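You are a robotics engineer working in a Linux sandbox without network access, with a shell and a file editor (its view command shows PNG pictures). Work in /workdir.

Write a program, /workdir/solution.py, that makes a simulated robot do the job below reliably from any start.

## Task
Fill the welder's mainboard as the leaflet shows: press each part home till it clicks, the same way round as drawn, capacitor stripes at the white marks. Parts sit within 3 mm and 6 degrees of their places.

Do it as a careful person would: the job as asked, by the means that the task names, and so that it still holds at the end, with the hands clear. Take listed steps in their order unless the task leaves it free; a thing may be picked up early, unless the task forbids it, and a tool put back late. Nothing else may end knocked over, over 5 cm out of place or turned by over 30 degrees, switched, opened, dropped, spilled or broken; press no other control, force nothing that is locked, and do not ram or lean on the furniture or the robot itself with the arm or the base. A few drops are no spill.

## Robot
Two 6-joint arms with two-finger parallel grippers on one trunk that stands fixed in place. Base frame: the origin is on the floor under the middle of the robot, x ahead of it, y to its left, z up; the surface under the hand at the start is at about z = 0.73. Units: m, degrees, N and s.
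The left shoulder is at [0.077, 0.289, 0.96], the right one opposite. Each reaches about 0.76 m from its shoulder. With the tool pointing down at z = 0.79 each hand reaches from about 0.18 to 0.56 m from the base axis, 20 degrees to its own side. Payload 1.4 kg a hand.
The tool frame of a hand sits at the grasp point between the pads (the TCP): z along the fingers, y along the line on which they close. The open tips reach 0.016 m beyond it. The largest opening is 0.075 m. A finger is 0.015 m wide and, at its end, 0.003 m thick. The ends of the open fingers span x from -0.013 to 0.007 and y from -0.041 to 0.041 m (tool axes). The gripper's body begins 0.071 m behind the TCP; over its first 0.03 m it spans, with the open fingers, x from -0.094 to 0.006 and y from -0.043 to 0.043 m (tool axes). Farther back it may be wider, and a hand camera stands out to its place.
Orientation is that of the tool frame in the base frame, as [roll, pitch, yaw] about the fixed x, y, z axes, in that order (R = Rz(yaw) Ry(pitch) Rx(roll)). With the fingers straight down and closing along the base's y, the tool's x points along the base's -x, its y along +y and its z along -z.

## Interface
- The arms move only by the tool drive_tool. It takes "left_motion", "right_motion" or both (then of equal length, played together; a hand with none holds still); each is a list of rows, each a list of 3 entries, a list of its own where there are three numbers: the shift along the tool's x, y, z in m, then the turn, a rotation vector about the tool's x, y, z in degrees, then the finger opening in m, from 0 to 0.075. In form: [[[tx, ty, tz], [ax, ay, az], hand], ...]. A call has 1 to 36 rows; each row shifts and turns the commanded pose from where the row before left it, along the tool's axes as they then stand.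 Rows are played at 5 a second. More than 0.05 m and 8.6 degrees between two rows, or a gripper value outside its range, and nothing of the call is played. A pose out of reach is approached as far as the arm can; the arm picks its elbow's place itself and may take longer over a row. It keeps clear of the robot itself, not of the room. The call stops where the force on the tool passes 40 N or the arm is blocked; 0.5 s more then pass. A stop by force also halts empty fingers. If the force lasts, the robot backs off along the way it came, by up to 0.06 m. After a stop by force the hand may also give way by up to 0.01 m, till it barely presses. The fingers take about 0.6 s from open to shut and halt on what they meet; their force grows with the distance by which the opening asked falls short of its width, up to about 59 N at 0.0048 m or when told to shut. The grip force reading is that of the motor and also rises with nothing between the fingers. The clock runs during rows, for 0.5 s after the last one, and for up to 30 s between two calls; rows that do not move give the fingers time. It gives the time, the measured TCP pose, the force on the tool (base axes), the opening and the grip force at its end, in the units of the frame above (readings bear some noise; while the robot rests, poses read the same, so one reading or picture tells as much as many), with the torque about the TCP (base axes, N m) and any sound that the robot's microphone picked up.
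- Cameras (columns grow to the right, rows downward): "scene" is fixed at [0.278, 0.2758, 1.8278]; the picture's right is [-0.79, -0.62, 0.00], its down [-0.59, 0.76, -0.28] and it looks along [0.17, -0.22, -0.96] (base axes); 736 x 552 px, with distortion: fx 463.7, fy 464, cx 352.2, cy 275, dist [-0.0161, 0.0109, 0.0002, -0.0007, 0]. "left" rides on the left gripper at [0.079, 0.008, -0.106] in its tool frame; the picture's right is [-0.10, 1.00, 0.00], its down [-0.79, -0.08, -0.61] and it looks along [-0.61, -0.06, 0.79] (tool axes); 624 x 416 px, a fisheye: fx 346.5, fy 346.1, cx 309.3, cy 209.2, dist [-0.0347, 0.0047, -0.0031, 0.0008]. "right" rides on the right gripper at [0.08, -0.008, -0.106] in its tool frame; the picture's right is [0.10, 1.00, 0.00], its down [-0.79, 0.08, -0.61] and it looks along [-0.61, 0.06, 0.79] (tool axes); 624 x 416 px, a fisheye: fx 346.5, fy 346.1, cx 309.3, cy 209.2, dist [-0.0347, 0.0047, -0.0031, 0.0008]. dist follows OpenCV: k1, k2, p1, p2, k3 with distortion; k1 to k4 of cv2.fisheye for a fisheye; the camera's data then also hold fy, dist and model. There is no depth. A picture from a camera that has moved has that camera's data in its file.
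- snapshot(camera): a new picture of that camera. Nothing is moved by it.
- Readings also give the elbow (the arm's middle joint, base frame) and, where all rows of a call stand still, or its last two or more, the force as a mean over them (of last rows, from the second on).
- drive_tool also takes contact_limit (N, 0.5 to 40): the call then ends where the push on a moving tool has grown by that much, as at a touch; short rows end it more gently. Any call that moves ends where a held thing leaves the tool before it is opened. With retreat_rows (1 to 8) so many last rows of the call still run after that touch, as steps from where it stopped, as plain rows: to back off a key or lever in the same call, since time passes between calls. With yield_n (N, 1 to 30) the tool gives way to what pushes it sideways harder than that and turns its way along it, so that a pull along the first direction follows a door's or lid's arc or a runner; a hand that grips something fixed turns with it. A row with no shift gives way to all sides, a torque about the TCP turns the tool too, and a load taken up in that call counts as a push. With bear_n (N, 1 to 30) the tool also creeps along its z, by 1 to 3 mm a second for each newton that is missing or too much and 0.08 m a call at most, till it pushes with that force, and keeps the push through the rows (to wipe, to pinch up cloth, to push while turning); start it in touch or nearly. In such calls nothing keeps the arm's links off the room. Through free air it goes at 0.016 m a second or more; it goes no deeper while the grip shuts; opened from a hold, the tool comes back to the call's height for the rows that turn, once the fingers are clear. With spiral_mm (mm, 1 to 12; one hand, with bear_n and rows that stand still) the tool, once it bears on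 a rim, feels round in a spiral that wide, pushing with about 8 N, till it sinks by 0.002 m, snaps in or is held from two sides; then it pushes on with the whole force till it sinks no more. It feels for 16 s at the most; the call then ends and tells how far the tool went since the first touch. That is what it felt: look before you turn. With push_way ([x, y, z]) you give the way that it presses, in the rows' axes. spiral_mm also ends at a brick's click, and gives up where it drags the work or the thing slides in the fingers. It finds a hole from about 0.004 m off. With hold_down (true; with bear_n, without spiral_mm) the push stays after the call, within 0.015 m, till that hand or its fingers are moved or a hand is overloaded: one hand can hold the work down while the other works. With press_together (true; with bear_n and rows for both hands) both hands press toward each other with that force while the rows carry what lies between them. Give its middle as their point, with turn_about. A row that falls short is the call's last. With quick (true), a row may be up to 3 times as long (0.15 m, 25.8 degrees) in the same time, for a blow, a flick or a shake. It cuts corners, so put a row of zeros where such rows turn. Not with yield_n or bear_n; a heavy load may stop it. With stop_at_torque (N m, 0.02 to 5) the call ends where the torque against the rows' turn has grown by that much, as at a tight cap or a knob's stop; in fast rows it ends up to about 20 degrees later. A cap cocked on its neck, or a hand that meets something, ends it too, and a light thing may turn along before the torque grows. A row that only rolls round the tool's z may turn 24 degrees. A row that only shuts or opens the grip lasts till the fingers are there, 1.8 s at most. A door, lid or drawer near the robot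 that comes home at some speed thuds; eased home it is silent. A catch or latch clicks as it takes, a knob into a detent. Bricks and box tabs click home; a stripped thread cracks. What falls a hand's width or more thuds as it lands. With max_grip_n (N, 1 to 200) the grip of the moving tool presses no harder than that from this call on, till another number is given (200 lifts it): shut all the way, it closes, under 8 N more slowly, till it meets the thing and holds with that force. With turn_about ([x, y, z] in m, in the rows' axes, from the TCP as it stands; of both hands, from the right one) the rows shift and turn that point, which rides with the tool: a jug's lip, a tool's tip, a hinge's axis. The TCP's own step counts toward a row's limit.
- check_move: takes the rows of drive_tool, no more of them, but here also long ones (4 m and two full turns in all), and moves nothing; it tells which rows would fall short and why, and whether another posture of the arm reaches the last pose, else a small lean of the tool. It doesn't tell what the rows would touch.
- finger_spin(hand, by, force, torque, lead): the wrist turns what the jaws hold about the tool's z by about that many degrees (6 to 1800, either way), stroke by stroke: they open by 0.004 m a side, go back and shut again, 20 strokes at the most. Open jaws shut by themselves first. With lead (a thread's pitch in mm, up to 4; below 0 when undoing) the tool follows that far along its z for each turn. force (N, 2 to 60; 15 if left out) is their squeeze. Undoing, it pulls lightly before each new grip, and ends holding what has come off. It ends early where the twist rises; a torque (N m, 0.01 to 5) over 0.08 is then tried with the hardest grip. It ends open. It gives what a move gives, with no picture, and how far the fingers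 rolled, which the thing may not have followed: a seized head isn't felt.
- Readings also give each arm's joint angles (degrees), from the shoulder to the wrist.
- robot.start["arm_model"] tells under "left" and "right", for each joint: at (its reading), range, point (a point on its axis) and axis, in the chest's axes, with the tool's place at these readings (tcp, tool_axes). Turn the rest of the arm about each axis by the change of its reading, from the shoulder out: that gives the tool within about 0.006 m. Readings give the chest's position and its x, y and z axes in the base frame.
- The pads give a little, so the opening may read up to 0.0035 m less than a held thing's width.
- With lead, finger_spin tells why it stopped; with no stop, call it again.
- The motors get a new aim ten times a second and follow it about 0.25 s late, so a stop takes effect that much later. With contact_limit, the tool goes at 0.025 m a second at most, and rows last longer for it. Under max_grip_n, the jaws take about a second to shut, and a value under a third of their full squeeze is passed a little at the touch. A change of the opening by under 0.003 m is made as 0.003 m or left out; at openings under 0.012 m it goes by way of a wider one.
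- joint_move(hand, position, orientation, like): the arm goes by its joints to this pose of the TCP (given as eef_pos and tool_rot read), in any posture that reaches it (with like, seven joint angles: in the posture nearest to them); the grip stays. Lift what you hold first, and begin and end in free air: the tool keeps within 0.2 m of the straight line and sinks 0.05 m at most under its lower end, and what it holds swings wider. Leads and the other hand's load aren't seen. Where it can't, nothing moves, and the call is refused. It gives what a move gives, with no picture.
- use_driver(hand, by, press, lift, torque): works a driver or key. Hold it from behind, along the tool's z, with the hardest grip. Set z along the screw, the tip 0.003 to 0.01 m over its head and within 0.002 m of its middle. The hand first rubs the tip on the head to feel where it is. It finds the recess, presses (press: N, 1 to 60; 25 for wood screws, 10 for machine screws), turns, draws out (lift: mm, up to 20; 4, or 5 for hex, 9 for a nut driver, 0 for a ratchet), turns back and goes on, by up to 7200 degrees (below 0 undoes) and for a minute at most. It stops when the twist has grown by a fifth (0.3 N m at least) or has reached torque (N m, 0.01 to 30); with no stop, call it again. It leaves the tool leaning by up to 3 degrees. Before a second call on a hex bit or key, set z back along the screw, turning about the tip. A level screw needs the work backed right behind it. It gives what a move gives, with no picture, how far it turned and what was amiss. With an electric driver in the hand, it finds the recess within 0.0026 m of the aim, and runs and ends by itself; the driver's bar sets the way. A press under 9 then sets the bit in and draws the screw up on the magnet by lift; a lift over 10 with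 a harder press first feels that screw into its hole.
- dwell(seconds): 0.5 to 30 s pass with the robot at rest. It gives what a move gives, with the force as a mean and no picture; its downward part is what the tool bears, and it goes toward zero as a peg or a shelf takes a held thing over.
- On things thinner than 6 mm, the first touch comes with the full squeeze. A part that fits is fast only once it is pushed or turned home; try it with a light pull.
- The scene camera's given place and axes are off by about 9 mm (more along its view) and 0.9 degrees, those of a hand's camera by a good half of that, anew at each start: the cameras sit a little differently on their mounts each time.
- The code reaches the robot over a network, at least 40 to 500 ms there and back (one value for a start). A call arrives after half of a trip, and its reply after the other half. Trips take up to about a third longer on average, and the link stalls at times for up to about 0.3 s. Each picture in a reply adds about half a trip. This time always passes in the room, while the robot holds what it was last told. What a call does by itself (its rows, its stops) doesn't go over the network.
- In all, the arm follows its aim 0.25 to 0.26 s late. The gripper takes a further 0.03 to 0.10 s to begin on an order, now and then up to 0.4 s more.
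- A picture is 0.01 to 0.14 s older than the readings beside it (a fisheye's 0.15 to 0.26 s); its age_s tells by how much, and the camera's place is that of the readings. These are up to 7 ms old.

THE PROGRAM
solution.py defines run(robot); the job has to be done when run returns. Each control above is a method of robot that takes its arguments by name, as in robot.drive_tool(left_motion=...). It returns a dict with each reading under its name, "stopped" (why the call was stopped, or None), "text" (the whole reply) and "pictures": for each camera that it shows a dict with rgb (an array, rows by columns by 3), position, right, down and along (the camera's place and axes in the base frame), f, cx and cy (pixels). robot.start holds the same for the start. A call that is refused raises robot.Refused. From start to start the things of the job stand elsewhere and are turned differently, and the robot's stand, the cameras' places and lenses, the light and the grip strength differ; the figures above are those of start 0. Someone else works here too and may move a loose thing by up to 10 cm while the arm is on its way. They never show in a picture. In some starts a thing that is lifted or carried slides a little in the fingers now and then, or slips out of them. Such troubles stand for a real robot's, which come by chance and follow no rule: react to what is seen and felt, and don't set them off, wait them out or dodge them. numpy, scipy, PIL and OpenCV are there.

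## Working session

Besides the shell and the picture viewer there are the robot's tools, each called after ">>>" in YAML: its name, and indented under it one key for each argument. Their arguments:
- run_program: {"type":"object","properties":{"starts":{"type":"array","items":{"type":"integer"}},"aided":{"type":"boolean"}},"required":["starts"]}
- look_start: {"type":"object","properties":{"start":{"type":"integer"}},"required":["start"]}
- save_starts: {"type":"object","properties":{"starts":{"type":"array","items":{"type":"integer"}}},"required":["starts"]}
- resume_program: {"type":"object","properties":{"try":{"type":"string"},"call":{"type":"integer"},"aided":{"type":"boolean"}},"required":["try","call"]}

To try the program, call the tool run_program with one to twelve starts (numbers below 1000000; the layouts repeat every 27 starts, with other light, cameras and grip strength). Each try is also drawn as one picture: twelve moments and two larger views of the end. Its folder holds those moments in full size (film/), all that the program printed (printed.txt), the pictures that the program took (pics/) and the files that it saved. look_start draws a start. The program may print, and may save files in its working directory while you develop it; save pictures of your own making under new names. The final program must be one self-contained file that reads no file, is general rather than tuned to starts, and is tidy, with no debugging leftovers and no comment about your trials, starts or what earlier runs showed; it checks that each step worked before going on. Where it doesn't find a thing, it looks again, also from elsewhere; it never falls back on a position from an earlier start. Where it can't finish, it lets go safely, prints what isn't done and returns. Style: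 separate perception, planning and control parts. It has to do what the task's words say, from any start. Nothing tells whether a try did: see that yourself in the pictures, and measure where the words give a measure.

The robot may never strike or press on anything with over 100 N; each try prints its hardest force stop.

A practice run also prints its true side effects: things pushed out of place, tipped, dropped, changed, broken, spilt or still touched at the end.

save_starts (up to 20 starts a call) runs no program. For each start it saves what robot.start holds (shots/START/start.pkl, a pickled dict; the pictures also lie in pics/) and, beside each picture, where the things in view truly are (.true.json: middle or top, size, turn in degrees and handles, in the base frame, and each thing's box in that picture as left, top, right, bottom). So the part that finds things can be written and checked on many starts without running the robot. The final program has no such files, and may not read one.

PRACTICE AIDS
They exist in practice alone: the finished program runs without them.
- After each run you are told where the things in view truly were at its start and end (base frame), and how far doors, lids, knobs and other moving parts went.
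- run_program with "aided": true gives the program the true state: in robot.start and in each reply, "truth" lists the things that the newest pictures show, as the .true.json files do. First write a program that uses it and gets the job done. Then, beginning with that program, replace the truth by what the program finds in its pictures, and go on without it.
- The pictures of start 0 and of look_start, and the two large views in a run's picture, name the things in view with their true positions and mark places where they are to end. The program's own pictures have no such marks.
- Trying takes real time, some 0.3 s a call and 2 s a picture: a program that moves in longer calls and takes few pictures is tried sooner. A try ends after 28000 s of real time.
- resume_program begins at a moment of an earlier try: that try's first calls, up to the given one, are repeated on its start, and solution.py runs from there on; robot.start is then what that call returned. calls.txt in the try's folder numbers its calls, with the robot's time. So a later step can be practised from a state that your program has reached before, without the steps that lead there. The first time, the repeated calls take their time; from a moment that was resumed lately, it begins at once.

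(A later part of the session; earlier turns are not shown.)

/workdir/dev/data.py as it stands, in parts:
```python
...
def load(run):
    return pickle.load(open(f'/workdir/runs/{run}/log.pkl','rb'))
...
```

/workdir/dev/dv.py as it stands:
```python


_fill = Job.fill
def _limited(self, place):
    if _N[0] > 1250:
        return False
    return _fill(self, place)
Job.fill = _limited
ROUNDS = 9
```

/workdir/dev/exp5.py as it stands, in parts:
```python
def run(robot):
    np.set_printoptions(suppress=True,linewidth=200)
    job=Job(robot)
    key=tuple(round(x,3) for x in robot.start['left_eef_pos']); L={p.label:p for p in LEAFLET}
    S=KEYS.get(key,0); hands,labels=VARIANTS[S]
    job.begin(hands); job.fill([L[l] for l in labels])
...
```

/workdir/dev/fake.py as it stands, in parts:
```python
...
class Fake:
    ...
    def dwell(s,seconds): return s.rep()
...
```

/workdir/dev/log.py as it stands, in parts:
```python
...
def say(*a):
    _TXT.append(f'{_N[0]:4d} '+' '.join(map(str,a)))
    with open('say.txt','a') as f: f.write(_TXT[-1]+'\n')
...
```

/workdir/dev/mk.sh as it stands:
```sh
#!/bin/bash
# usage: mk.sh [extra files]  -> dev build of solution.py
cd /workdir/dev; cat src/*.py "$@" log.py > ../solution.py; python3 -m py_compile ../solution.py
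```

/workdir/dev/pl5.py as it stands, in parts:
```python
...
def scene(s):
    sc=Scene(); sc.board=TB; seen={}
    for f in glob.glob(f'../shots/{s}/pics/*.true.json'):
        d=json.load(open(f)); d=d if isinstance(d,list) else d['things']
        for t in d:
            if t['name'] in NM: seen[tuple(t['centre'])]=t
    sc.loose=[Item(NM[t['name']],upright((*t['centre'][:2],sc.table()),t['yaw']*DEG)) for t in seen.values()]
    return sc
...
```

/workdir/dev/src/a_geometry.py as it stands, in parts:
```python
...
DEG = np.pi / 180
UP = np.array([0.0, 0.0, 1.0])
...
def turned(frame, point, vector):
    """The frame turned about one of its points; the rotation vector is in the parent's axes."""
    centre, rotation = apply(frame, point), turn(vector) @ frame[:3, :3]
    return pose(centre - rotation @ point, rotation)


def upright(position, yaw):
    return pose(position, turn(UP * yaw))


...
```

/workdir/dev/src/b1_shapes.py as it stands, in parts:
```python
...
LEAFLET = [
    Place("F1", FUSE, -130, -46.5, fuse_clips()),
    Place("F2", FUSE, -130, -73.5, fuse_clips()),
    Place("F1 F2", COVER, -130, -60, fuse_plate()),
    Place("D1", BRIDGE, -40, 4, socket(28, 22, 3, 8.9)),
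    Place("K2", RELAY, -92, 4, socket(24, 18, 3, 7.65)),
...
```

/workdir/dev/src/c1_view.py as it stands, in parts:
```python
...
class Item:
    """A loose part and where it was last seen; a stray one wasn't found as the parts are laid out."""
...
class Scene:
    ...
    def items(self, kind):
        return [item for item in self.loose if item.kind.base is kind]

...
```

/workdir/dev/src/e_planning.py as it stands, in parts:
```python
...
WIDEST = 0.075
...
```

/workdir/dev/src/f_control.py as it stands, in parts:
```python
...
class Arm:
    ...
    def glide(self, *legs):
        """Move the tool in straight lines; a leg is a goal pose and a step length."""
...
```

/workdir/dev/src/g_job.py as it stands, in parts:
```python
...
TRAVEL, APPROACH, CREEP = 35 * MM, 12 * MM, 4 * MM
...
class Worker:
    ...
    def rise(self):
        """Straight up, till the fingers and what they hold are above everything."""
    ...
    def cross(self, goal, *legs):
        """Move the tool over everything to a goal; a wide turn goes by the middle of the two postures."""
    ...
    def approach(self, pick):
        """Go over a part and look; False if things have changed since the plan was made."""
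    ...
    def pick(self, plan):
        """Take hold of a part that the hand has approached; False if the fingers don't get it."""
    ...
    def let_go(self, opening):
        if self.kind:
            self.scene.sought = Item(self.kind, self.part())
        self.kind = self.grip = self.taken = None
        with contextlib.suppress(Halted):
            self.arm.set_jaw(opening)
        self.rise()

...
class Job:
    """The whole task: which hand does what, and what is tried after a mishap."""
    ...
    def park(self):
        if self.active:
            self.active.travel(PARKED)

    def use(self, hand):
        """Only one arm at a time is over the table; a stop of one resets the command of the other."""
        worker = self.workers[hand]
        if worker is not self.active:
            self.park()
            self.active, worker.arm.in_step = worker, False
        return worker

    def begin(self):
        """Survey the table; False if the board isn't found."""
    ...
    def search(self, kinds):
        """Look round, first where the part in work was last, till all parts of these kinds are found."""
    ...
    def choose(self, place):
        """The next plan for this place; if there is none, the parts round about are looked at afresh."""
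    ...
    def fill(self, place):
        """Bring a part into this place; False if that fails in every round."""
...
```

```bash
cd /workdir/dev; export OMP_NUM_THREADS=1; ./mk.sh dv.py; cat fake.py; cat src/d_kinematics.py; (timeout 550 python3 fake.py 0 > /tmp/fake0.txt 2>&1; tail -30 /tmp/fake0.txt)
```

```text
# toy simulator for smoke tests: python3 fake.py START
import sys,pickle,os; sys.path.insert(0,'/workdir'); import solution as S, numpy as np, cv2
from solution import *
from scipy.spatial.transform import Rotation
class Fake:
    Refused=ValueError
    def __init__(s,n):
        st=pickle.load(open(f'/workdir/shots/{n}/start.pkl','rb')); lay=pickle.load(open(f'/workdir/dev/lay{n}.pkl','rb')); s.rng=np.random.default_rng(n)
        s.board=lay[-1]; s.parts=[[KINDS[k],upright((*f[:2,3],.73),yaw_of(f))] for k,f in lay[:-1]]
        s.ch={h:Chain(st,h) for h in SIDES}; s.q={h:s.ch[h].read(st,h) for h in SIDES}; s.c=dict(s.q); s.aim={h:s.ch[h].forward(s.q[h]) for h in SIDES}
        s.op={h:.075 for h in SIDES}; s.held={h:None for h in SIDES}; s.st=st; s.lens={h:Lens(st['pictures'][h]) for h in SIDES}; s.g={h:Gripper(h) for h in SIDES}; s.mount={}; s.text=''; s.home=set(); s.hook=None
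        for h in SIDES:
            d=st['pictures'][h]; s.mount[h]=inverse(pose(d['position'],np.array([d['right'],d['down'],d['along']]).T))@read_pose(st,h)
        s.start=dict(st); s.start['pictures']={h:s.pic(h) for h in SIDES}
    def pic(s,h):
        C=s.ch[h].forward(s.q[h])@inverse(s.mount[h]); I=inverse(C); sc=Scene()
        B=[Body(sc.board_pieces()+[(CRADLE,HERE)],I@s.board),Body(s.g[h].pieces(s.op[h]),s.mount[h])]+[Body([(k.shape,HERE)],I@f) for k,f in s.parts]
        r=Rendering(s.lens[h],B,np.array([0,0,624,416]),C[2,:3],2); im=r.paint(r.colours)+s.rng.normal(0,2,(416,624,3))
        return dict(s.st['pictures'][h],position=C[:3,3],right=C[:3,0],down=C[:3,1],along=C[:3,2],rgb=np.clip(im,0,255).astype(np.uint8))
    def rep(s,pics=None):
        o=dict(stopped=None,text=s.text,pictures=pics or {}); s.text=''
        for h in SIDES:
            T=s.ch[h].forward(s.q[h]); o.update({h+'_eef_pos':T[:3,3].round(4),h+'_tool_rot':Rotation.from_matrix(T[:3,:3]).as_euler('xyz',degrees=True).round(1),h+'_joint angles':np.insert(np.degrees(s.q[h]),2,0).round(1),h+'_opening':s.op[h],h+'_force':[0,0,0],h+'_finger_force':0})
        return o
    def step(s,h,w):
        s.c[h]=s.ch[h].reach(s.aim[h],s.c[h])[0]; e=s.c[h]-s.q[h]; q=s.c[h]-np.clip(e,*(FRICTION-np.array([[-1],[1]])*PLAY[0])); H=s.held[h]
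        if H:
            p=s.parts[H[0]]; old=s.ch[h].forward(s.q[h])@H[1]; P=s.ch[h].forward(q)@H[1]; floor=.73; inside=False
            for pl in LEAFLET:
                d=step_between(s.board@pl.seat,old)
                if pl.kind is p[0] and np.abs(d[:2]).max()<.015:
                    inside=np.abs(d[:2]).max()<.0012 or d[2]<p[0].rim-p[0].home-.001; floor=s.board[2,3]+(p[0].home if inside else p[0].rim); seat=s.board@pl.seat
            if P[2,3]<floor:
                if inside and P[2,3]<floor-.03 and H[0] not in s.home: s.text+='heard: snap'; s.home.add(H[0])
                P=shifted(old,UP*(floor-old[2,3]))
                if inside: P[:2,3]=seat[:2,3]
                q=s.ch[h].reach(P@inverse(H[1]),s.q[h])[0]
            p[1]=P
        s.q[h]=q; T=s.ch[h].forward(q)
        if H and w>s.op[h]: s.held[h]=H=None
        if not H:
            s.op[h]=w
            for i,(k,f) in enumerate(s.parts):
                G=inverse(T)@f; width=k.size[0] if k is CAPACITOR else k.size[np.argmax(np.abs(G[1,:3]))]
                if np.linalg.norm(apply(G,k.middle))<.022 and w<width:
                    G[1,3]-=apply(G,k.middle)[1]; s.held[h]=(i,G); s.op[h]=width-.001; s.parts[i][1]=T@G
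        if s.hook: s.hook(s,h)
    def drive_tool(s,**k):
        for h in SIDES:
            for a,b,w in k.get(h+'_motion',[]):
                assert np.linalg.norm(a)<=.05 and np.linalg.norm(b)<=8.6 and 0<=w<=.075
                s.aim[h]=s.aim[h]@pose(a,turn(np.radians(b))); s.step(h,w)
        return s.rep()
    def joint_move(s,hand,position,orientation,like):
        s.aim[hand]=pose(position,Rotation.from_euler('xyz',orientation,degrees=True).as_matrix()); s.c[hand]=np.radians(like)[JOINTS]; s.step(hand,s.op[hand]); return s.rep()
    def dwell(s,seconds): return s.rep()
    def check_move(s,**k): return s.rep()
    def snapshot(s,camera): return s.rep({camera:s.pic(camera)})
if __name__=='__main__':
    os.chdir('/tmp'); S.run(Fake(int(sys.argv[1])))


# --------------------------------------------------------------- Arm model

JOINTS = [0, 1, 3, 4, 5, 6]
SHOULDER, ELBOW = 1, 2
ELBOW_MIN = 25 * DEG


class Chain:
    """Forward and inverse kinematics of one arm, as its motors read."""

    def __init__(self, start, hand):
        model = start["arm_model"][hand]
        chest = pose(start["chest position"], np.array(start["chest axes"]).T)
        self.zero = np.radians(model["at"])[JOINTS]
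        self.limits = np.radians(model["range"])[JOINTS].T
        self.limits[0, ELBOW] = ELBOW_MIN
        self.points = apply(chest, np.array(model["point"])[JOINTS])
        axes = np.array(model["axis"])[JOINTS] @ chest[:3, :3].T
        self.axes = axes / np.linalg.norm(axes, axis=1, keepdims=True)
        tool = chest @ pose(model["tcp"], np.array(model["tool_axes"]).T)
        self.tool = pose(tool[:3, 3], turn(turn_vector(tool[:3, :3])))

    def solve(self, joints):
        """Tool pose and its Jacobian in the base axes."""
        frame, axes, points = np.eye(4), [], []
        for axis, point, angle in zip(self.axes, self.points, joints - self.zero):
            axes.append(frame[:3, :3] @ axis)
            points.append(apply(frame, point))
            rotation = turn(axis * angle)
            frame = frame @ pose(point - rotation @ point, rotation)
        frame = frame @ self.tool
        axes = np.array(axes)
        return frame, np.vstack([np.cross(axes, frame[:3, 3] - points).T, axes.T])

    def forward(self, joints):
        return self.solve(joints)[0]

    def reach(self, goal, joints):
        """Joints nearest to the goal pose, and how far they miss it."""
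        weight = np.array([1, 1, 1, 0.3, 0.3, 0.3])
        for _ in range(30):
            frame, jacobian = self.solve(joints)
            error = weight * pose_error(frame, goal)
            free = np.ones(6, bool)
            for _ in range(2):
                usable = weight[:, None] * jacobian * free
                step = np.linalg.solve(usable.T @ usable + 1e-5 * np.eye(6), usable.T @ error)
                free &= np.where(step > 0, joints < self.limits[1], joints > self.limits[0])
                if free.all():
                    break
            step *= min(1.0, 0.4 / max(np.abs(step).max(), 1e-9))
            moved = np.clip(joints + step, *self.limits)
            if np.abs(moved - joints).max() < 1e-5:
                break
            joints = moved
        return joints, np.linalg.norm(error)

    def read(self, reply, hand):
        """Joint angles refined by the finer reading of the tool's pose."""
        joints = np.radians(reply[hand + "_joint angles"])[JOINTS]
        frame, jacobian = self.solve(joints)
        error = pose_error(frame, read_pose(reply, hand))
        weight = spread(0.08, 0.05)
        normal = jacobian.T @ weight @ jacobian + np.eye(6) / (0.04 * DEG) ** 2
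        return joints + np.linalg.solve(normal, jacobian.T @ weight @ error)


def pose_error(frame, goal):
    """Shift and turn from a pose to a goal, in the base axes."""
    return np.r_[goal[:3, 3] - frame[:3, 3], turn_vector(goal[:3, :3] @ frame[:3, :3].T)]


def read_pose(reply, hand):
    rotation = Rotation.from_euler("xyz", reply[hand + "_tool_rot"], degrees=True)
    return pose(reply[hand + "_eef_pos"], rotation.as_matrix())


def read_camera(data):
    return pose(data["position"], turn(turn_vector(np.array([data["right"], data["down"], data["along"]]).T)))


class Calibration:
    """Each arm's joint and tool offsets and the board's pose, filtered from sightings of the board."""

    def __init__(self, chains):
        self.chains = chains
        self.slots = {hand: np.arange(12) + 12 * k for k, hand in enumerate(chains)}
        self.state = np.zeros(30)
        arm = np.r_[np.array([1.5, 0.7, 0.7, 2, 2, 2]) * DEG, [1.5 * MM] * 2, 2.5 * MM, [0.3 * DEG] * 3]
        board = np.r_[0.1, 0.1, 6 * MM, 0.1 * DEG, 0.1 * DEG, 20 * DEG]
        self.covariance = np.diag(np.r_[arm, arm, board] ** 2)
        self.board = None

    def offsets(self, hand):
        values = self.state[self.slots[hand]]
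        return values[:6], step_pose(values[6:])

    def tool(self, hand, links):
        """The true tool pose, and its Jacobian in the base axes."""
        joints, tip = self.offsets(hand)
        frame, jacobian = self.chains[hand].solve(links + joints)
        return frame @ tip, jacobian

    def reach(self, hand, goal, links):
        joints, tip = self.offsets(hand)
        reached, miss = self.chains[hand].reach(goal @ inverse(tip), links + joints)
        return reached - joints, miss

    def sight(self, hand, links, seen, information):
        """Take in the board's pose as seen in the tool's frame; False if it can't be right."""
        if self.board is None:
            found = self.tool(hand, links)[0] @ seen
            self.board = upright((*found[:2, 3], TABLE + BOARD_HEIGHT), yaw_of(found))
        tool, jacobian = self.tool(hand, links)
        error = step_between(tool @ seen, self.board)
        lever = adjoint(inverse(seen))
        slope = np.zeros((6, 30))
        slope[:, self.slots[hand]] = -lever @ np.c_[adjoint(pose(rotation=tool[:3, :3].T)) @ jacobian, np.eye(6)]
        slope[:, 24:] = np.eye(6)
        noise = 4 * np.linalg.inv(information + spread(50, 20)) + lever @ np.linalg.inv(spread(0.7, 0.15)) @ lever.T
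        weight = np.linalg.inv(slope @ self.covariance @ slope.T + noise)
        if error @ weight @ error > 100:
            return False
        gain = self.covariance @ slope.T @ weight
        step = -gain @ error
        self.state += step
        self.board = self.board @ step_pose(step[24:])
        self.covariance -= gain @ slope @ self.covariance
        return True
Not seated: F1, F2, F1 F2, D1, K2, K1, X1, X2, C5, C6, Q1, Q2, G1, G2, L1, T1, C4, C3, C2, C1
cpu 184 F1:put:back F1:put:back F1:put:back F1:put:back F1:put:back F1:put:back F1:put:back F1:put:back F1:put:back F2:put:back F2:put:back F2:put:back F2:put:back F2:put:back F2:put:back F2:put:back F2:put:back F2:put:back
```

```bash
cd /workdir/dev; grep -n "" /tmp/say.txt | tail -n 60 | cut -c1-220; grep -c Traceback /tmp/fake0.txt; ls /workdir/runs
```

```text
1328:1344 hover  [ 2.6  1.6 22.6] [-0.1  5.   0.1] b0.99 p0.94 -1.0  
1329:1346 hover  [ 2.7  2.  11.9] [0.  5.  0.1] b0.99 p0.93 -1.0  
1330:1348 aim    [2.8 2.1 8.8] [-0.3  4.5  0.1]   
1331:1350 touch  [ 0.8 -3.9 -4.6] [-1.9  5.  -0.1]   
1332:1352 sweep  [ 1.8 -4.2 -5.6] [-1.9  5.7  0.1] b0.99 p0.94 -1.4  
1333:1354 sweep  [ 1.8 -4.2 -5.6] [-1.9  5.6  0.1] b0.99 p0.94 -1.4  
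1334:1355 F6     [ 1.1 -3.9 -5.8] [-1.8  5.8  0.1]   F0
1335:1356 F13    [ 1.4 -3.5 -4.6] [-1.8  5.6  0.1]   F0
1336:1357 F19    [-0.9 -2.5 -4.7] [-1.7  5.7  0.3]   F0
1337:1358 F25    [ 1.3 -3.5 -4.7] [-1.7  5.7 -0. ]   F0
1338:1359 F30    [-1.3 -2.4 -4.7] [-1.7  5.7  0.3]   F0
1339:1360 F26    [ 1.3 -3.4 -4.7] [-1.7  5.8  0.1]   F0
1340:1361 F28    [-0.9 -3.1 -5.7] [-1.9  5.6  0.3]   F0
1341:1362 F30    [ 1.3 -3.4 -4.7] [-1.7  5.8  0.1]   F0
1342:1364 end    [ 1.8 -4.2 -5.6] [-1.9  5.7  0.1] b0.99 p0.94 -1.4  
1343:1365 RESULT F2 put back
1344:1372 set down [-2.2 -1.4 -9.9 -0.2  0.5 -0.1] p0.91 -1.0 [0, 0, 0]
1345:1374 PLAN F2 left tilt 20 side -1 cost 14.2 [0.438 0.319 0.731] 
1346:1376 look True True [] [-3.  -0.4 -4.6  1.   0.4  2.8] 0.94
1347:1378 down [ 0.  0. -4.  0.  0. -0.] [ 0.8  1.6 -0.   0.6  0.2 -3.5] 0.93
1348:1382 down [-0.  -0.9  6.   0.1  0.  -0.1] [ 5.8 -2.   1.1  0.   0.3 -2. ] 0.84
1349:1384 shut 37.0 38.0 [ 0.3  0.  -0.  -0.   1.3  0. ]
1350:1389 hover  [ 3.   1.2 23.6] [-0.1  5.1 -0.1] b0.99 p0.91 -0.9  
1351:1391 hover  [ 3.4  2.1 11.8] [-0.  5. -0.] b0.99 p0.89 -0.9  
1352:1392 aim    [5.6 1.6 9. ] [-0.1  4.8 -0.2]   
1353:1394 touch  [ 3.7 -4.3 -4.3] [-1.6  5.4 -0.4]   
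1354:1396 sweep  [ 2.  -3.3 -4.6] [-1.6  5.8  0.4] b0.99 p0.86 -1.1  
1355:1398 sweep  [ 2.  -3.2 -4.6] [-1.6  5.8  0.5] b0.98 p0.86 -1.1  
1356:1399 F6     [ 1.2 -2.9 -4.6] [-1.5  6.   0.5]   F0
1357:1400 F13    [ 1.1 -2.4 -3.5] [-1.4  5.9  0.5]   F0
1358:1401 F19    [-0.9 -1.5 -3.5] [-1.4  6.   0.8]   F0
1359:1402 F25    [ 1.3 -2.5 -3.5] [-1.4  6.   0.4]   F0
1360:1403 F30    [-1.2 -1.4 -3.5] [-1.4  6.   0.8]   F0
1361:1404 F26    [ 1.5 -2.5 -3.5] [-1.4  5.9  0.5]   F0
1362:1405 F28    [-0.8 -1.7 -3.7] [-1.5  5.9  0.7]   F0
1363:1406 F30    [ 1.5 -2.5 -3.5] [-1.4  5.9  0.5]   F0
1364:1408 end    [ 2.  -3.2 -4.6] [-1.6  5.8  0.5] b0.98 p0.86 -1.1  
1365:1412 hover  [ 4.9  1.2 22.9] [-0.1  5.2 -0.5] b0.99 p0.90 -0.9  
1366:1414 hover  [ 1.9  3.4 11.9] [0.  4.9 0.7] b0.99 p0.88 -0.9  
1367:1415 aim    [5.4 2.1 8.9] [-0.  5. -0.]   
1368:1417 touch  [ 4.  -7.1 -5.3] [-2.   6.  -0.5]   
1369:1419 sweep  [-18.2 -11.9 -11.8] [-3.2  8.7  0.1] b0.97 p0.93 -1.0  
1370:1420 end    [-18.2 -11.9 -11.7] [-3.2  8.7  0.1] b0.96 p0.93 -1.0  
1371:1424 hover  [ 5.7  0.2 22.9] [-0.2  4.7 -0.3] b0.99 p0.90 -0.9  
1372:1426 hover  [-0.7  3.5 11.9] [0.1 5.2 0.7] b0.99 p0.90 -0.9  
1373:1427 aim    [3.5 2.2 8.8] [0.1 5.3 0.1]   
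1374:1429 touch  [ 3.2 -4.5 -4.5] [-1.3  6.  -0.3]   
1375:1431 sweep  [ 3.5 -4.6 -4.6] [-1.4  6.2 -0.5] b0.99 p0.89 -1.0  
1376:1433 sweep  [ 3.4 -4.6 -4.6] [-1.4  6.2 -0.5] b0.99 p0.89 -1.0  
1377:1434 F6     [ 2.7 -4.4 -4.7] [-1.3  6.4 -0.5]   F0
1378:1435 F13    [ 2.5 -3.8 -3.6] [-1.2  6.3 -0.5]   F0
1379:1436 F19    [ 0.6 -3.  -3.6] [-1.2  6.4 -0.2]   F0
1380:1437 F25    [ 2.8 -4.  -3.6] [-1.2  6.4 -0.6]   F0
1381:1438 F30    [ 0.2 -2.8 -3.6] [-1.2  6.4 -0.2]   F0
1382:1439 F26    [ 2.9 -3.9 -3.6] [-1.2  6.3 -0.5]   F0
1383:1440 F28    [ 0.6 -3.1 -3.8] [-1.3  6.3 -0.3]   F0
1384:1441 F30    [ 2.9 -3.9 -3.6] [-1.2  6.3 -0.5]   F0
1385:1443 end    [ 3.5 -4.6 -4.6] [-1.4  6.2 -0.5] b0.99 p0.89 -1.0  
1386:1444 RESULT F2 put back
1387:1451 set down [-3.2  0.1 -9.1  0.1  0.8 -0. ] p0.89 -1.0 [0, 0, 0]
0
002_start1
003_start0
004_start0
005_start0
006_start0
006_start1
006_start4
007_start0
007_start2
007_start5
008_start0
008_start1
008_start2
009_start0
009_start1
009_start2
009_start3
009_start4
009_start5
010_start0
010_start1
010_start3
010_start4
011_start0
011_start1
011_start3
011_start4
012_start0
013_start0
013_start1
013_start2
013_start3
014_start0
015_start10
015_start11
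015_start12
015_start13
015_start14
015_start15
015_start16
015_start5
015_start6
015_start7
015_start8
015_start9
```

```bash
cd /workdir/dev; python3 - <<'E'
import pickle
keys={}
for n in range(20):
    st=pickle.load(open(f'/workdir/shots/{n}/start.pkl','rb'))
    keys[n]=tuple(round(float(v),3) for v in list(st['left_eef_pos'])+list(st['right_eef_pos']))
open('ids.py','w').write('\n\n_IDS='+repr(keys)+'''
def _which(robot):
    v=np.r_[robot.start['left_eef_pos'],robot.start['right_eef_pos']]
    return min(_IDS,key=lambda n:np.abs(v-_IDS[n]).max())
''')
print(keys)
E
cat > dv_top.py <<'E'

_TESTS={0:[('T1','drop'),('C4','drop'),('K2','flip')],1:[('L1','drop'),('G1','drop'),('T1','flip')],2:[('Q1','drop'),('C6','drop'),('L1','flip')],
 3:[('K1','drop'),('X1','drop'),('C5','flip')],4:[('F1',''),('F2','drop'),('F1 F2','drop'),('D1','drop')],6:[('T1','drop'),('L1','drop'),('C1','drop')]}
ROUNDS=8
def run(robot):
    job=Job(robot); job.begin()
    for label,how in _TESTS[_which(robot)]:
        place=[p for p in LEAFLET if p.label==label][0]
        if _N[0]>650: break
        say('TEST',label,how)
        try:
            if how=='flip':
                for item in job.scene.items(place.kind): item.frame=item.frame@upright(0,np.pi)
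                job.scene.sought=Item(place.kind,job.scene.board)
            if how=='drop':
                job.scene.sought=Item(place.kind,job.scene.board)
                for _ in range(3):
                    plan=job.choose(place); w=job.use(plan.pick.hand); job.scene.sought=plan.pick.item
                    if w.approach(plan.pick) and w.pick(plan): break
                w.rise()
                tool=w.arm.tool()
                w.arm.glide((turned(tool,np.zeros(3),tool[:3,2]*0+np.cross(tool[:3,1],UP)*32*DEG),APPROACH))
                w.let_go(WIDEST)
                say('dropped at',job.scene.sought.frame[:3,3].round(3))
                _f=job.scene.sought
                w.arm.robot.dwell(seconds=1.5)
                _search=job.search
                job.search([place.kind])
            job.fill(place)
        except Exception:
            say(_tb.format_exc())
    job.park()
E
./mk.sh ids.py dv_top.py
```

```text
{0: (0.321, 0.096, 0.965, 0.257, -0.473, 0.961), 1: (0.271, 0.448, 0.984, 0.25, -0.474, 0.961), 2: (0.31, 0.117, 0.967, 0.247, -0.474, 0.962), 3: (0.269, 0.455, 0.962, 0.313, -0.114, 0.964), 4: (0.268, 0.46, 0.961, 0.316, -0.111, 0.965), 5: (0.318, 0.098, 0.966, 0.25, -0.478, 0.962), 6: (0.305, 0.135, 1.001, 0.251, -0.479, 1.005), 7: (0.263, 0.459, 0.992, 0.259, -0.461, 0.995), 8: (0.269, 0.458, 0.96, 0.312, -0.11, 0.966), 9: (0.271, 0.448, 0.962, 0.342, -0.199, 0.964), 10: (0.265, 0.452, 0.961, 0.34, -0.201, 0.964), 11: (0.302, 0.143, 1.015, 0.298, -0.148, 0.964), 12: (0.313, 0.104, 0.966, 0.307, -0.134, 1.008), 13: (0.306, 0.132, 0.965, 0.259, -0.461, 0.962), 14: (0.268, 0.455, 1.01, 0.257, -0.466, 0.999), 15: (0.298, 0.152, 0.997, 0.26, -0.464, 0.992), 16: (0.262, 0.458, 0.961, 0.294, -0.161, 1.004), 17: (0.275, 0.448, 0.961, 0.253, -0.479, 0.99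), 18: (0.322, 0.085, 0.967, 0.331, -0.217, 0.964), 19: (0.264, 0.055, 0.967, 0.247, -0.48, 1.021)}
```

>>> run_program:
  starts: [0,1,2,3,4,6]
  aided: true

```text
start 0: the program ran to its end; ended at 341 s after 175 calls; force stops 0; side effects: none; picture: runs/016_start0/film.png
truly, at the start (base frame, m): bus capacitor middle [0.546, 0.264, 0.755], turned -77.0 degrees; bus capacitor middle [0.67, 0.212, 0.755], turned -53.0 degrees; bus capacitor middle [0.564, 0.36, 0.755], turned -100.0 degrees; bus capacitor middle [0.558, 0.471, 0.755], turned -115.0 degrees; auxiliary transformer middle [0.532, -0.234, 0.751], turned -78.0 degrees; mains choke middle [0.661, -0.194, 0.753], turned -91.0 degrees; plug-in relay middle [0.398, 0.205, 0.747], turned -120.0 degrees; plug-in relay middle [0.368, 0.284, 0.747], turned -96.0 degrees; diode bridge middle [0.462, 0.386, 0.739], turned -110.0 degrees; clip-on heat sink middle [0.402, -0.161, 0.748], turned -86.0 degrees; clip-on heat sink middle [0.418, -0.315, 0.748], turned -100.0 degrees; gate driver card middle [0.368, -0.359, 0.752], turned -54.0 degrees; gate driver card middle [0.579, -0.382, 0.752], turned -83.0 degrees; board fuse middle [0.465, 0.319, 0.735], turned -112.0 degrees; board fuse middle [0.44, 0.242, 0.735], turned -84.0 degrees; fuse cover middle [0.422, 0.464, 0.742], turned -81.0 degrees
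truly, at the end (base frame, m): bus capacitor middle [0.594, 0.002, 0.785], turned -91.0 degrees; bus capacitor middle [0.67, 0.212, 0.755], turned -53.0 degrees; bus capacitor middle [0.564, 0.36, 0.755], turned -100.0 degrees; bus capacitor middle [0.551, 0.469, 0.755], turned -126.0 degrees; auxiliary transformer middle [0.594, -0.058, 0.783], turned -91.0 degrees; mains choke middle [0.661, -0.194, 0.753], turned -91.0 degrees; plug-in relay middle [0.398, 0.205, 0.747], turned -120.0 degrees; plug-in relay middle [0.532, 0.112, 0.778], turned 90.0 degrees; diode bridge middle [0.462, 0.386, 0.739], turned -110.0 degrees; clip-on heat sink middle [0.402, -0.161, 0.748], turned -86.0 degrees; clip-on heat sink middle [0.418, -0.315, 0.748], turned -100.0 degrees; gate driver card middle [0.368, -0.359, 0.752], turned -54.0 degrees; gate driver card middle [0.579, -0.382, 0.752], turned -83.0 degrees; board fuse middle [0.465, 0.319, 0.735], turned -112.0 degrees; board fuse middle [0.44, 0.242, 0.735], turned -84.0 degrees; fuse cover middle [0.422, 0.464, 0.742], turned -81.0 degrees
cpu 58

start 1: the program ran to its end; ended at 465 s after 224 calls; force stops 0; side effects: none; picture: runs/016_start1/film.png
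truly, at the start (base frame, m): bus capacitor middle [0.567, 0.251, 0.755], turned -78.0 degrees; bus capacitor middle [0.592, 0.368, 0.755], turned -116.0 degrees; bus capacitor middle [0.591, 0.429, 0.755], turned -94.0 degrees; bus capacitor middle [0.6, 0.511, 0.755], turned -74.0 degrees; auxiliary transformer middle [0.613, -0.206, 0.751], turned -70.0 degrees; mains choke middle [0.566, -0.284, 0.753], turned -61.0 degrees; plug-in relay middle [0.395, 0.207, 0.747], turned -82.0 degrees; plug-in relay middle [0.505, 0.258, 0.747], turned -73.0 degrees; diode bridge middle [0.33, 0.337, 0.739], turned -120.0 degrees; clip-on heat sink middle [0.4, -0.131, 0.748], turned -97.0 degrees; clip-on heat sink middle [0.533, -0.189, 0.748], turned -105.0 degrees; gate driver card middle [0.489, -0.276, 0.752], turned -78.0 degrees; gate driver card middle [0.563, -0.395, 0.752], turned -124.0 degrees; board fuse middle [0.504, 0.323, 0.735], turned -85.0 degrees; board fuse middle [0.472, 0.381, 0.735], turned -108.0 degrees; fuse cover middle [0.482, 0.506, 0.742], turned -77.0 degrees
truly, at the end (base frame, m): bus capacitor middle [0.567, 0.251, 0.755], turned -78.0 degrees; bus capacitor middle [0.592, 0.368, 0.755], turned -116.0 degrees; bus capacitor middle [0.591, 0.429, 0.755], turned -94.0 degrees; bus capacitor middle [0.6, 0.511, 0.755], turned -74.0 degrees; auxiliary transformer middle [0.594, -0.058, 0.783], turned 89.0 degrees; mains choke middle [0.594, -0.118, 0.784], turned -92.0 degrees; plug-in relay middle [0.395, 0.207, 0.747], turned -82.0 degrees; plug-in relay middle [0.505, 0.258, 0.747], turned -73.0 degrees; diode bridge middle [0.33, 0.337, 0.739], turned -120.0 degrees; clip-on heat sink middle [0.4, -0.131, 0.748], turned -97.0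 degrees; clip-on heat sink middle [0.533, -0.189, 0.748], turned -105.0 degrees; gate driver card middle [0.544, -0.106, 0.783], turned -89.0 degrees; gate driver card middle [0.541, -0.483, 0.736], turned 149.0 degrees; board fuse middle [0.504, 0.323, 0.735], turned -85.0 degrees; board fuse middle [0.472, 0.381, 0.735], turned -108.0 degrees; fuse cover middle [0.482, 0.506, 0.742], turned -77.0 degrees
cpu 71

start 2: the program ran to its end; ended at 597 s after 313 calls; force stops 0; side effects: none; picture: runs/016_start2/film.png
truly, at the start (base frame, m): bus capacitor middle [0.629, 0.289, 0.755], turned -72.0 degrees; bus capacitor middle [0.541, 0.323, 0.755], turned -106.0 degrees; bus capacitor middle [0.604, 0.411, 0.755], turned -69.0 degrees; bus capacitor middle [0.484, 0.394, 0.755], turned -74.0 degrees; mains choke middle [0.634, -0.33, 0.753], turned -116.0 degrees; plug-in relay middle [0.408, 0.16, 0.747], turned -83.0 degrees; plug-in relay middle [0.601, 0.229, 0.747], turned -82.0 degrees; diode bridge middle [0.331, 0.31, 0.739], turned -56.0 degrees; clip-on heat sink middle [0.393, -0.128, 0.748], turned -97.0 degrees; clip-on heat sink middle [0.485, -0.218, 0.748], turned -94.0 degrees; gate driver card middle [0.489, -0.326, 0.752], turned -72.0 degrees; gate driver card middle [0.482, -0.412, 0.752], turned -124.0 degrees; board fuse middle [0.297, 0.155, 0.735], turned -65.0 degrees; board fuse middle [0.339, 0.24, 0.735], turned -128.0 degrees; fuse cover middle [0.375, 0.489, 0.742], turned -104.0 degrees; snubber capacitor middle [0.558, -0.214, 0.747], turned -63.0 degrees
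truly, at the end (base frame, m): bus capacitor middle [0.629, 0.289, 0.755], turned -72.0 degrees; bus capacitor middle [0.541, 0.323, 0.755], turned -106.0 degrees; bus capacitor middle [0.604, 0.411, 0.755], turned -69.0 degrees; bus capacitor middle [0.484, 0.394, 0.755], turned -74.0 degrees; auxiliary transformer middle [0.612, -0.194, 0.751], turned -90.0 degrees; mains choke middle [0.594, -0.118, 0.784], turned 89.0 degrees; plug-in relay middle [0.408, 0.16, 0.747], turned -83.0 degrees; plug-in relay middle [0.601, 0.229, 0.747], turned -82.0 degrees; diode bridge middle [0.331, 0.31, 0.739], turned -56.0 degrees; clip-on heat sink middle [0.381, 0.231, 0.746], turned -88.0 degrees; clip-on heat sink middle [0.532, 0.008, 0.778], turned -90.0 degrees; gate driver card middle [0.489, -0.326, 0.752], turned -72.0 degrees; gate driver card middle [0.482, -0.412, 0.752], turned -124.0 degrees; board fuse middle [0.297, 0.155, 0.735], turned -65.0 degrees; board fuse middle [0.339, 0.24, 0.735], turned -128.0 degrees; fuse cover middle [0.375, 0.489, 0.742], turned -104.0 degrees
cpu 132 L1:put:back L1:put:back

start 3: the program ran to its end; ended at 498 s after 218 calls; force stops 0; side effects: none; picture: runs/016_start3/film.png
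truly, at the start (base frame, m): bus capacitor middle [0.602, 0.265, 0.755], turned -125.0 degrees; bus capacitor middle [0.618, 0.353, 0.755], turned -55.0 degrees; bus capacitor middle [0.52, 0.38, 0.755], turned -73.0 degrees; bus capacitor middle [0.624, 0.474, 0.755], turned -106.0 degrees; auxiliary transformer middle [0.591, -0.248, 0.751], turned -112.0 degrees; mains choke middle [0.659, -0.327, 0.753], turned -88.0 degrees; plug-in relay middle [0.474, 0.259, 0.747], turned -62.0 degrees; plug-in relay middle [0.477, 0.323, 0.747], turned -83.0 degrees; diode bridge middle [0.31, 0.384, 0.739], turned -112.0 degrees; clip-on heat sink middle [0.381, -0.224, 0.748], turned -64.0 degrees; clip-on heat sink middle [0.433, -0.271, 0.748], turned -68.0 degrees; gate driver card middle [0.528, -0.266, 0.752], turned -111.0 degrees; gate driver card middle [0.571, -0.369, 0.752], turned -89.0 degrees; board fuse middle [0.52, 0.279, 0.735], turned -67.0 degrees; board fuse middle [0.402, 0.356, 0.735], turned -67.0 degrees; fuse cover middle [0.519, 0.449, 0.742], turned -87.0 degrees
truly, at the end (base frame, m): bus capacitor middle [0.602, 0.265, 0.755], turned -125.0 degrees; bus capacitor middle [0.618, 0.353, 0.755], turned -55.0 degrees; bus capacitor middle [0.52, 0.38, 0.755], turned -73.0 degrees; bus capacitor middle [0.624, 0.474, 0.755], turned -106.0 degrees; auxiliary transformer middle [0.591, -0.248, 0.751], turned -112.0 degrees; mains choke middle [0.659, -0.327, 0.753], turned -88.0 degrees; plug-in relay middle [0.532, 0.16, 0.778], turned -90.0 degrees; plug-in relay middle [0.483, 0.494, 0.742], turned -20.0 degrees; diode bridge middle [0.31, 0.384, 0.739], turned -112.0 degrees; clip-on heat sink middle [0.381, -0.224, 0.748], turned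 -64.0 degrees; clip-on heat sink middle [0.433, -0.271, 0.748], turned -68.0 degrees; gate driver card middle [0.528, -0.266, 0.752], turned -111.0 degrees; gate driver card middle [0.571, -0.369, 0.752], turned -89.0 degrees; board fuse middle [0.52, 0.279, 0.735], turned -67.0 degrees; board fuse middle [0.402, 0.356, 0.735], turned -67.0 degrees; fuse cover middle [0.527, 0.444, 0.742], turned -93.0 degrees
cpu 99

start 4: the program ran to its end; ended at 500 s after 254 calls; force stops 0; side effects: none; picture: runs/016_start4/film.png
truly, at the start (base frame, m): bus capacitor middle [0.573, 0.232, 0.755], turned -79.0 degrees; bus capacitor middle [0.654, 0.267, 0.755], turned -65.0 degrees; bus capacitor middle [0.541, 0.399, 0.755], turned -92.0 degrees; bus capacitor middle [0.601, 0.404, 0.755], turned -126.0 degrees; auxiliary transformer middle [0.6, -0.22, 0.751], turned -96.0 degrees; mains choke middle [0.543, -0.311, 0.753], turned -101.0 degrees; plug-in relay middle [0.4, 0.192, 0.747], turned -94.0 degrees; plug-in relay middle [0.572, 0.334, 0.747], turned -76.0 degrees; diode bridge middle [0.424, 0.385, 0.739], turned -96.0 degrees; clip-on heat sink middle [0.438, -0.255, 0.748], turned -110.0 degrees; clip-on heat sink middle [0.493, -0.324, 0.748], turned -92.0 degrees; gate driver card middle [0.448, -0.316, 0.752], turned -68.0 degrees; gate driver card middle [0.526, -0.418, 0.752], turned -66.0 degrees; board fuse middle [0.313, 0.178, 0.735], turned -111.0 degrees; board fuse middle [0.377, 0.262, 0.735], turned -92.0 degrees; fuse cover middle [0.481, 0.496, 0.742], turned -105.0 degrees
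truly, at the end (base frame, m): bus capacitor middle [0.573, 0.232, 0.755], turned -79.0 degrees; bus capacitor middle [0.654, 0.267, 0.755], turned -65.0 degrees; bus capacitor middle [0.541, 0.399, 0.755], turned -92.0 degrees; bus capacitor middle [0.601, 0.404, 0.755], turned -126.0 degrees; auxiliary transformer middle [0.6, -0.22, 0.751], turned -96.0 degrees; mains choke middle [0.543, -0.311, 0.753], turned -101.0 degrees; plug-in relay middle [0.4, 0.192, 0.747], turned -94.0 degrees; plug-in relay middle [0.572, 0.334, 0.747], turned -76.0 degrees; diode bridge middle [0.532, 0.06, 0.771], turned 90.0 degrees; clip-on heat sink middle [0.438, -0.255, 0.748], turned -110.0 degrees; clip-on heat sink middle [0.493, -0.324, 0.748], turned -92.0 degrees; gate driver card middle [0.448, -0.316, 0.752], turned -68.0 degrees; gate driver card middle [0.526, -0.418, 0.752], turned -66.0 degrees; board fuse middle [0.455, 0.151, 0.771], turned -90.0 degrees; board fuse middle [0.482, 0.15, 0.771], turned -90.0 degrees; fuse cover middle [0.468, 0.15, 0.772], turned -90.0 degrees
cpu 80

start 6: the program ran to its end; ended at 616 s after 243 calls; force stops 0; side effects: none; picture: runs/016_start6/film.png
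truly, at the start (base frame, m): bus capacitor middle [0.606, 0.257, 0.755], turned -110.0 degrees; bus capacitor middle [0.56, 0.353, 0.755], turned -73.0 degrees; bus capacitor middle [0.502, 0.405, 0.755], turned -87.0 degrees; bus capacitor middle [0.584, 0.498, 0.755], turned -80.0 degrees; auxiliary transformer middle [0.541, -0.247, 0.751], turned -100.0 degrees; mains choke middle [0.603, -0.23, 0.753], turned -113.0 degrees; plug-in relay middle [0.503, 0.227, 0.747], turned -90.0 degrees; plug-in relay middle [0.478, 0.287, 0.747], turned -117.0 degrees; diode bridge middle [0.542, 0.286, 0.739], turned -122.0 degrees; clip-on heat sink middle [0.42, -0.25, 0.748], turned -83.0 degrees; clip-on heat sink middle [0.595, -0.31, 0.748], turned -100.0 degrees; gate driver card middle [0.465, -0.292, 0.752], turned -71.0 degrees; gate driver card middle [0.467, -0.365, 0.752], turned -113.0 degrees; board fuse middle [0.346, 0.152, 0.735], turned -54.0 degrees; board fuse middle [0.413, 0.344, 0.735], turned -102.0 degrees; fuse cover middle [0.378, 0.479, 0.742], turned -114.0 degrees
truly, at the end (base frame, m): bus capacitor middle [0.581, 0.316, 0.748], turned -146.0 degrees; bus capacitor middle [0.634, 0.326, 0.755], turned -89.0 degrees; bus capacitor middle [0.594, 0.158, 0.785], turned -89.0 degrees; bus capacitor middle [0.584, 0.498, 0.755], turned -80.0 degrees; auxiliary transformer middle [0.594, -0.058, 0.783], turned -91.0 degrees; mains choke middle [0.594, -0.118, 0.784], turned -92.0 degrees; plug-in relay middle [0.503, 0.227, 0.747], turned -90.0 degrees; plug-in relay middle [0.478, 0.287, 0.747], turned -117.0 degrees; diode bridge middle [0.542, 0.286, 0.739], turned -122.0 degrees; clip-on heat sink middle [0.42, -0.25, 0.748], turned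 -83.0 degrees; clip-on heat sink middle [0.595, -0.31, 0.748], turned -100.0 degrees; gate driver card middle [0.465, -0.292, 0.752], turned -71.0 degrees; gate driver card middle [0.467, -0.365, 0.752], turned -113.0 degrees; board fuse middle [0.346, 0.152, 0.735], turned -54.0 degrees; board fuse middle [0.413, 0.344, 0.735], turned -102.0 degrees; fuse cover middle [0.378, 0.479, 0.742], turned -114.0 degrees
cpu 143
```

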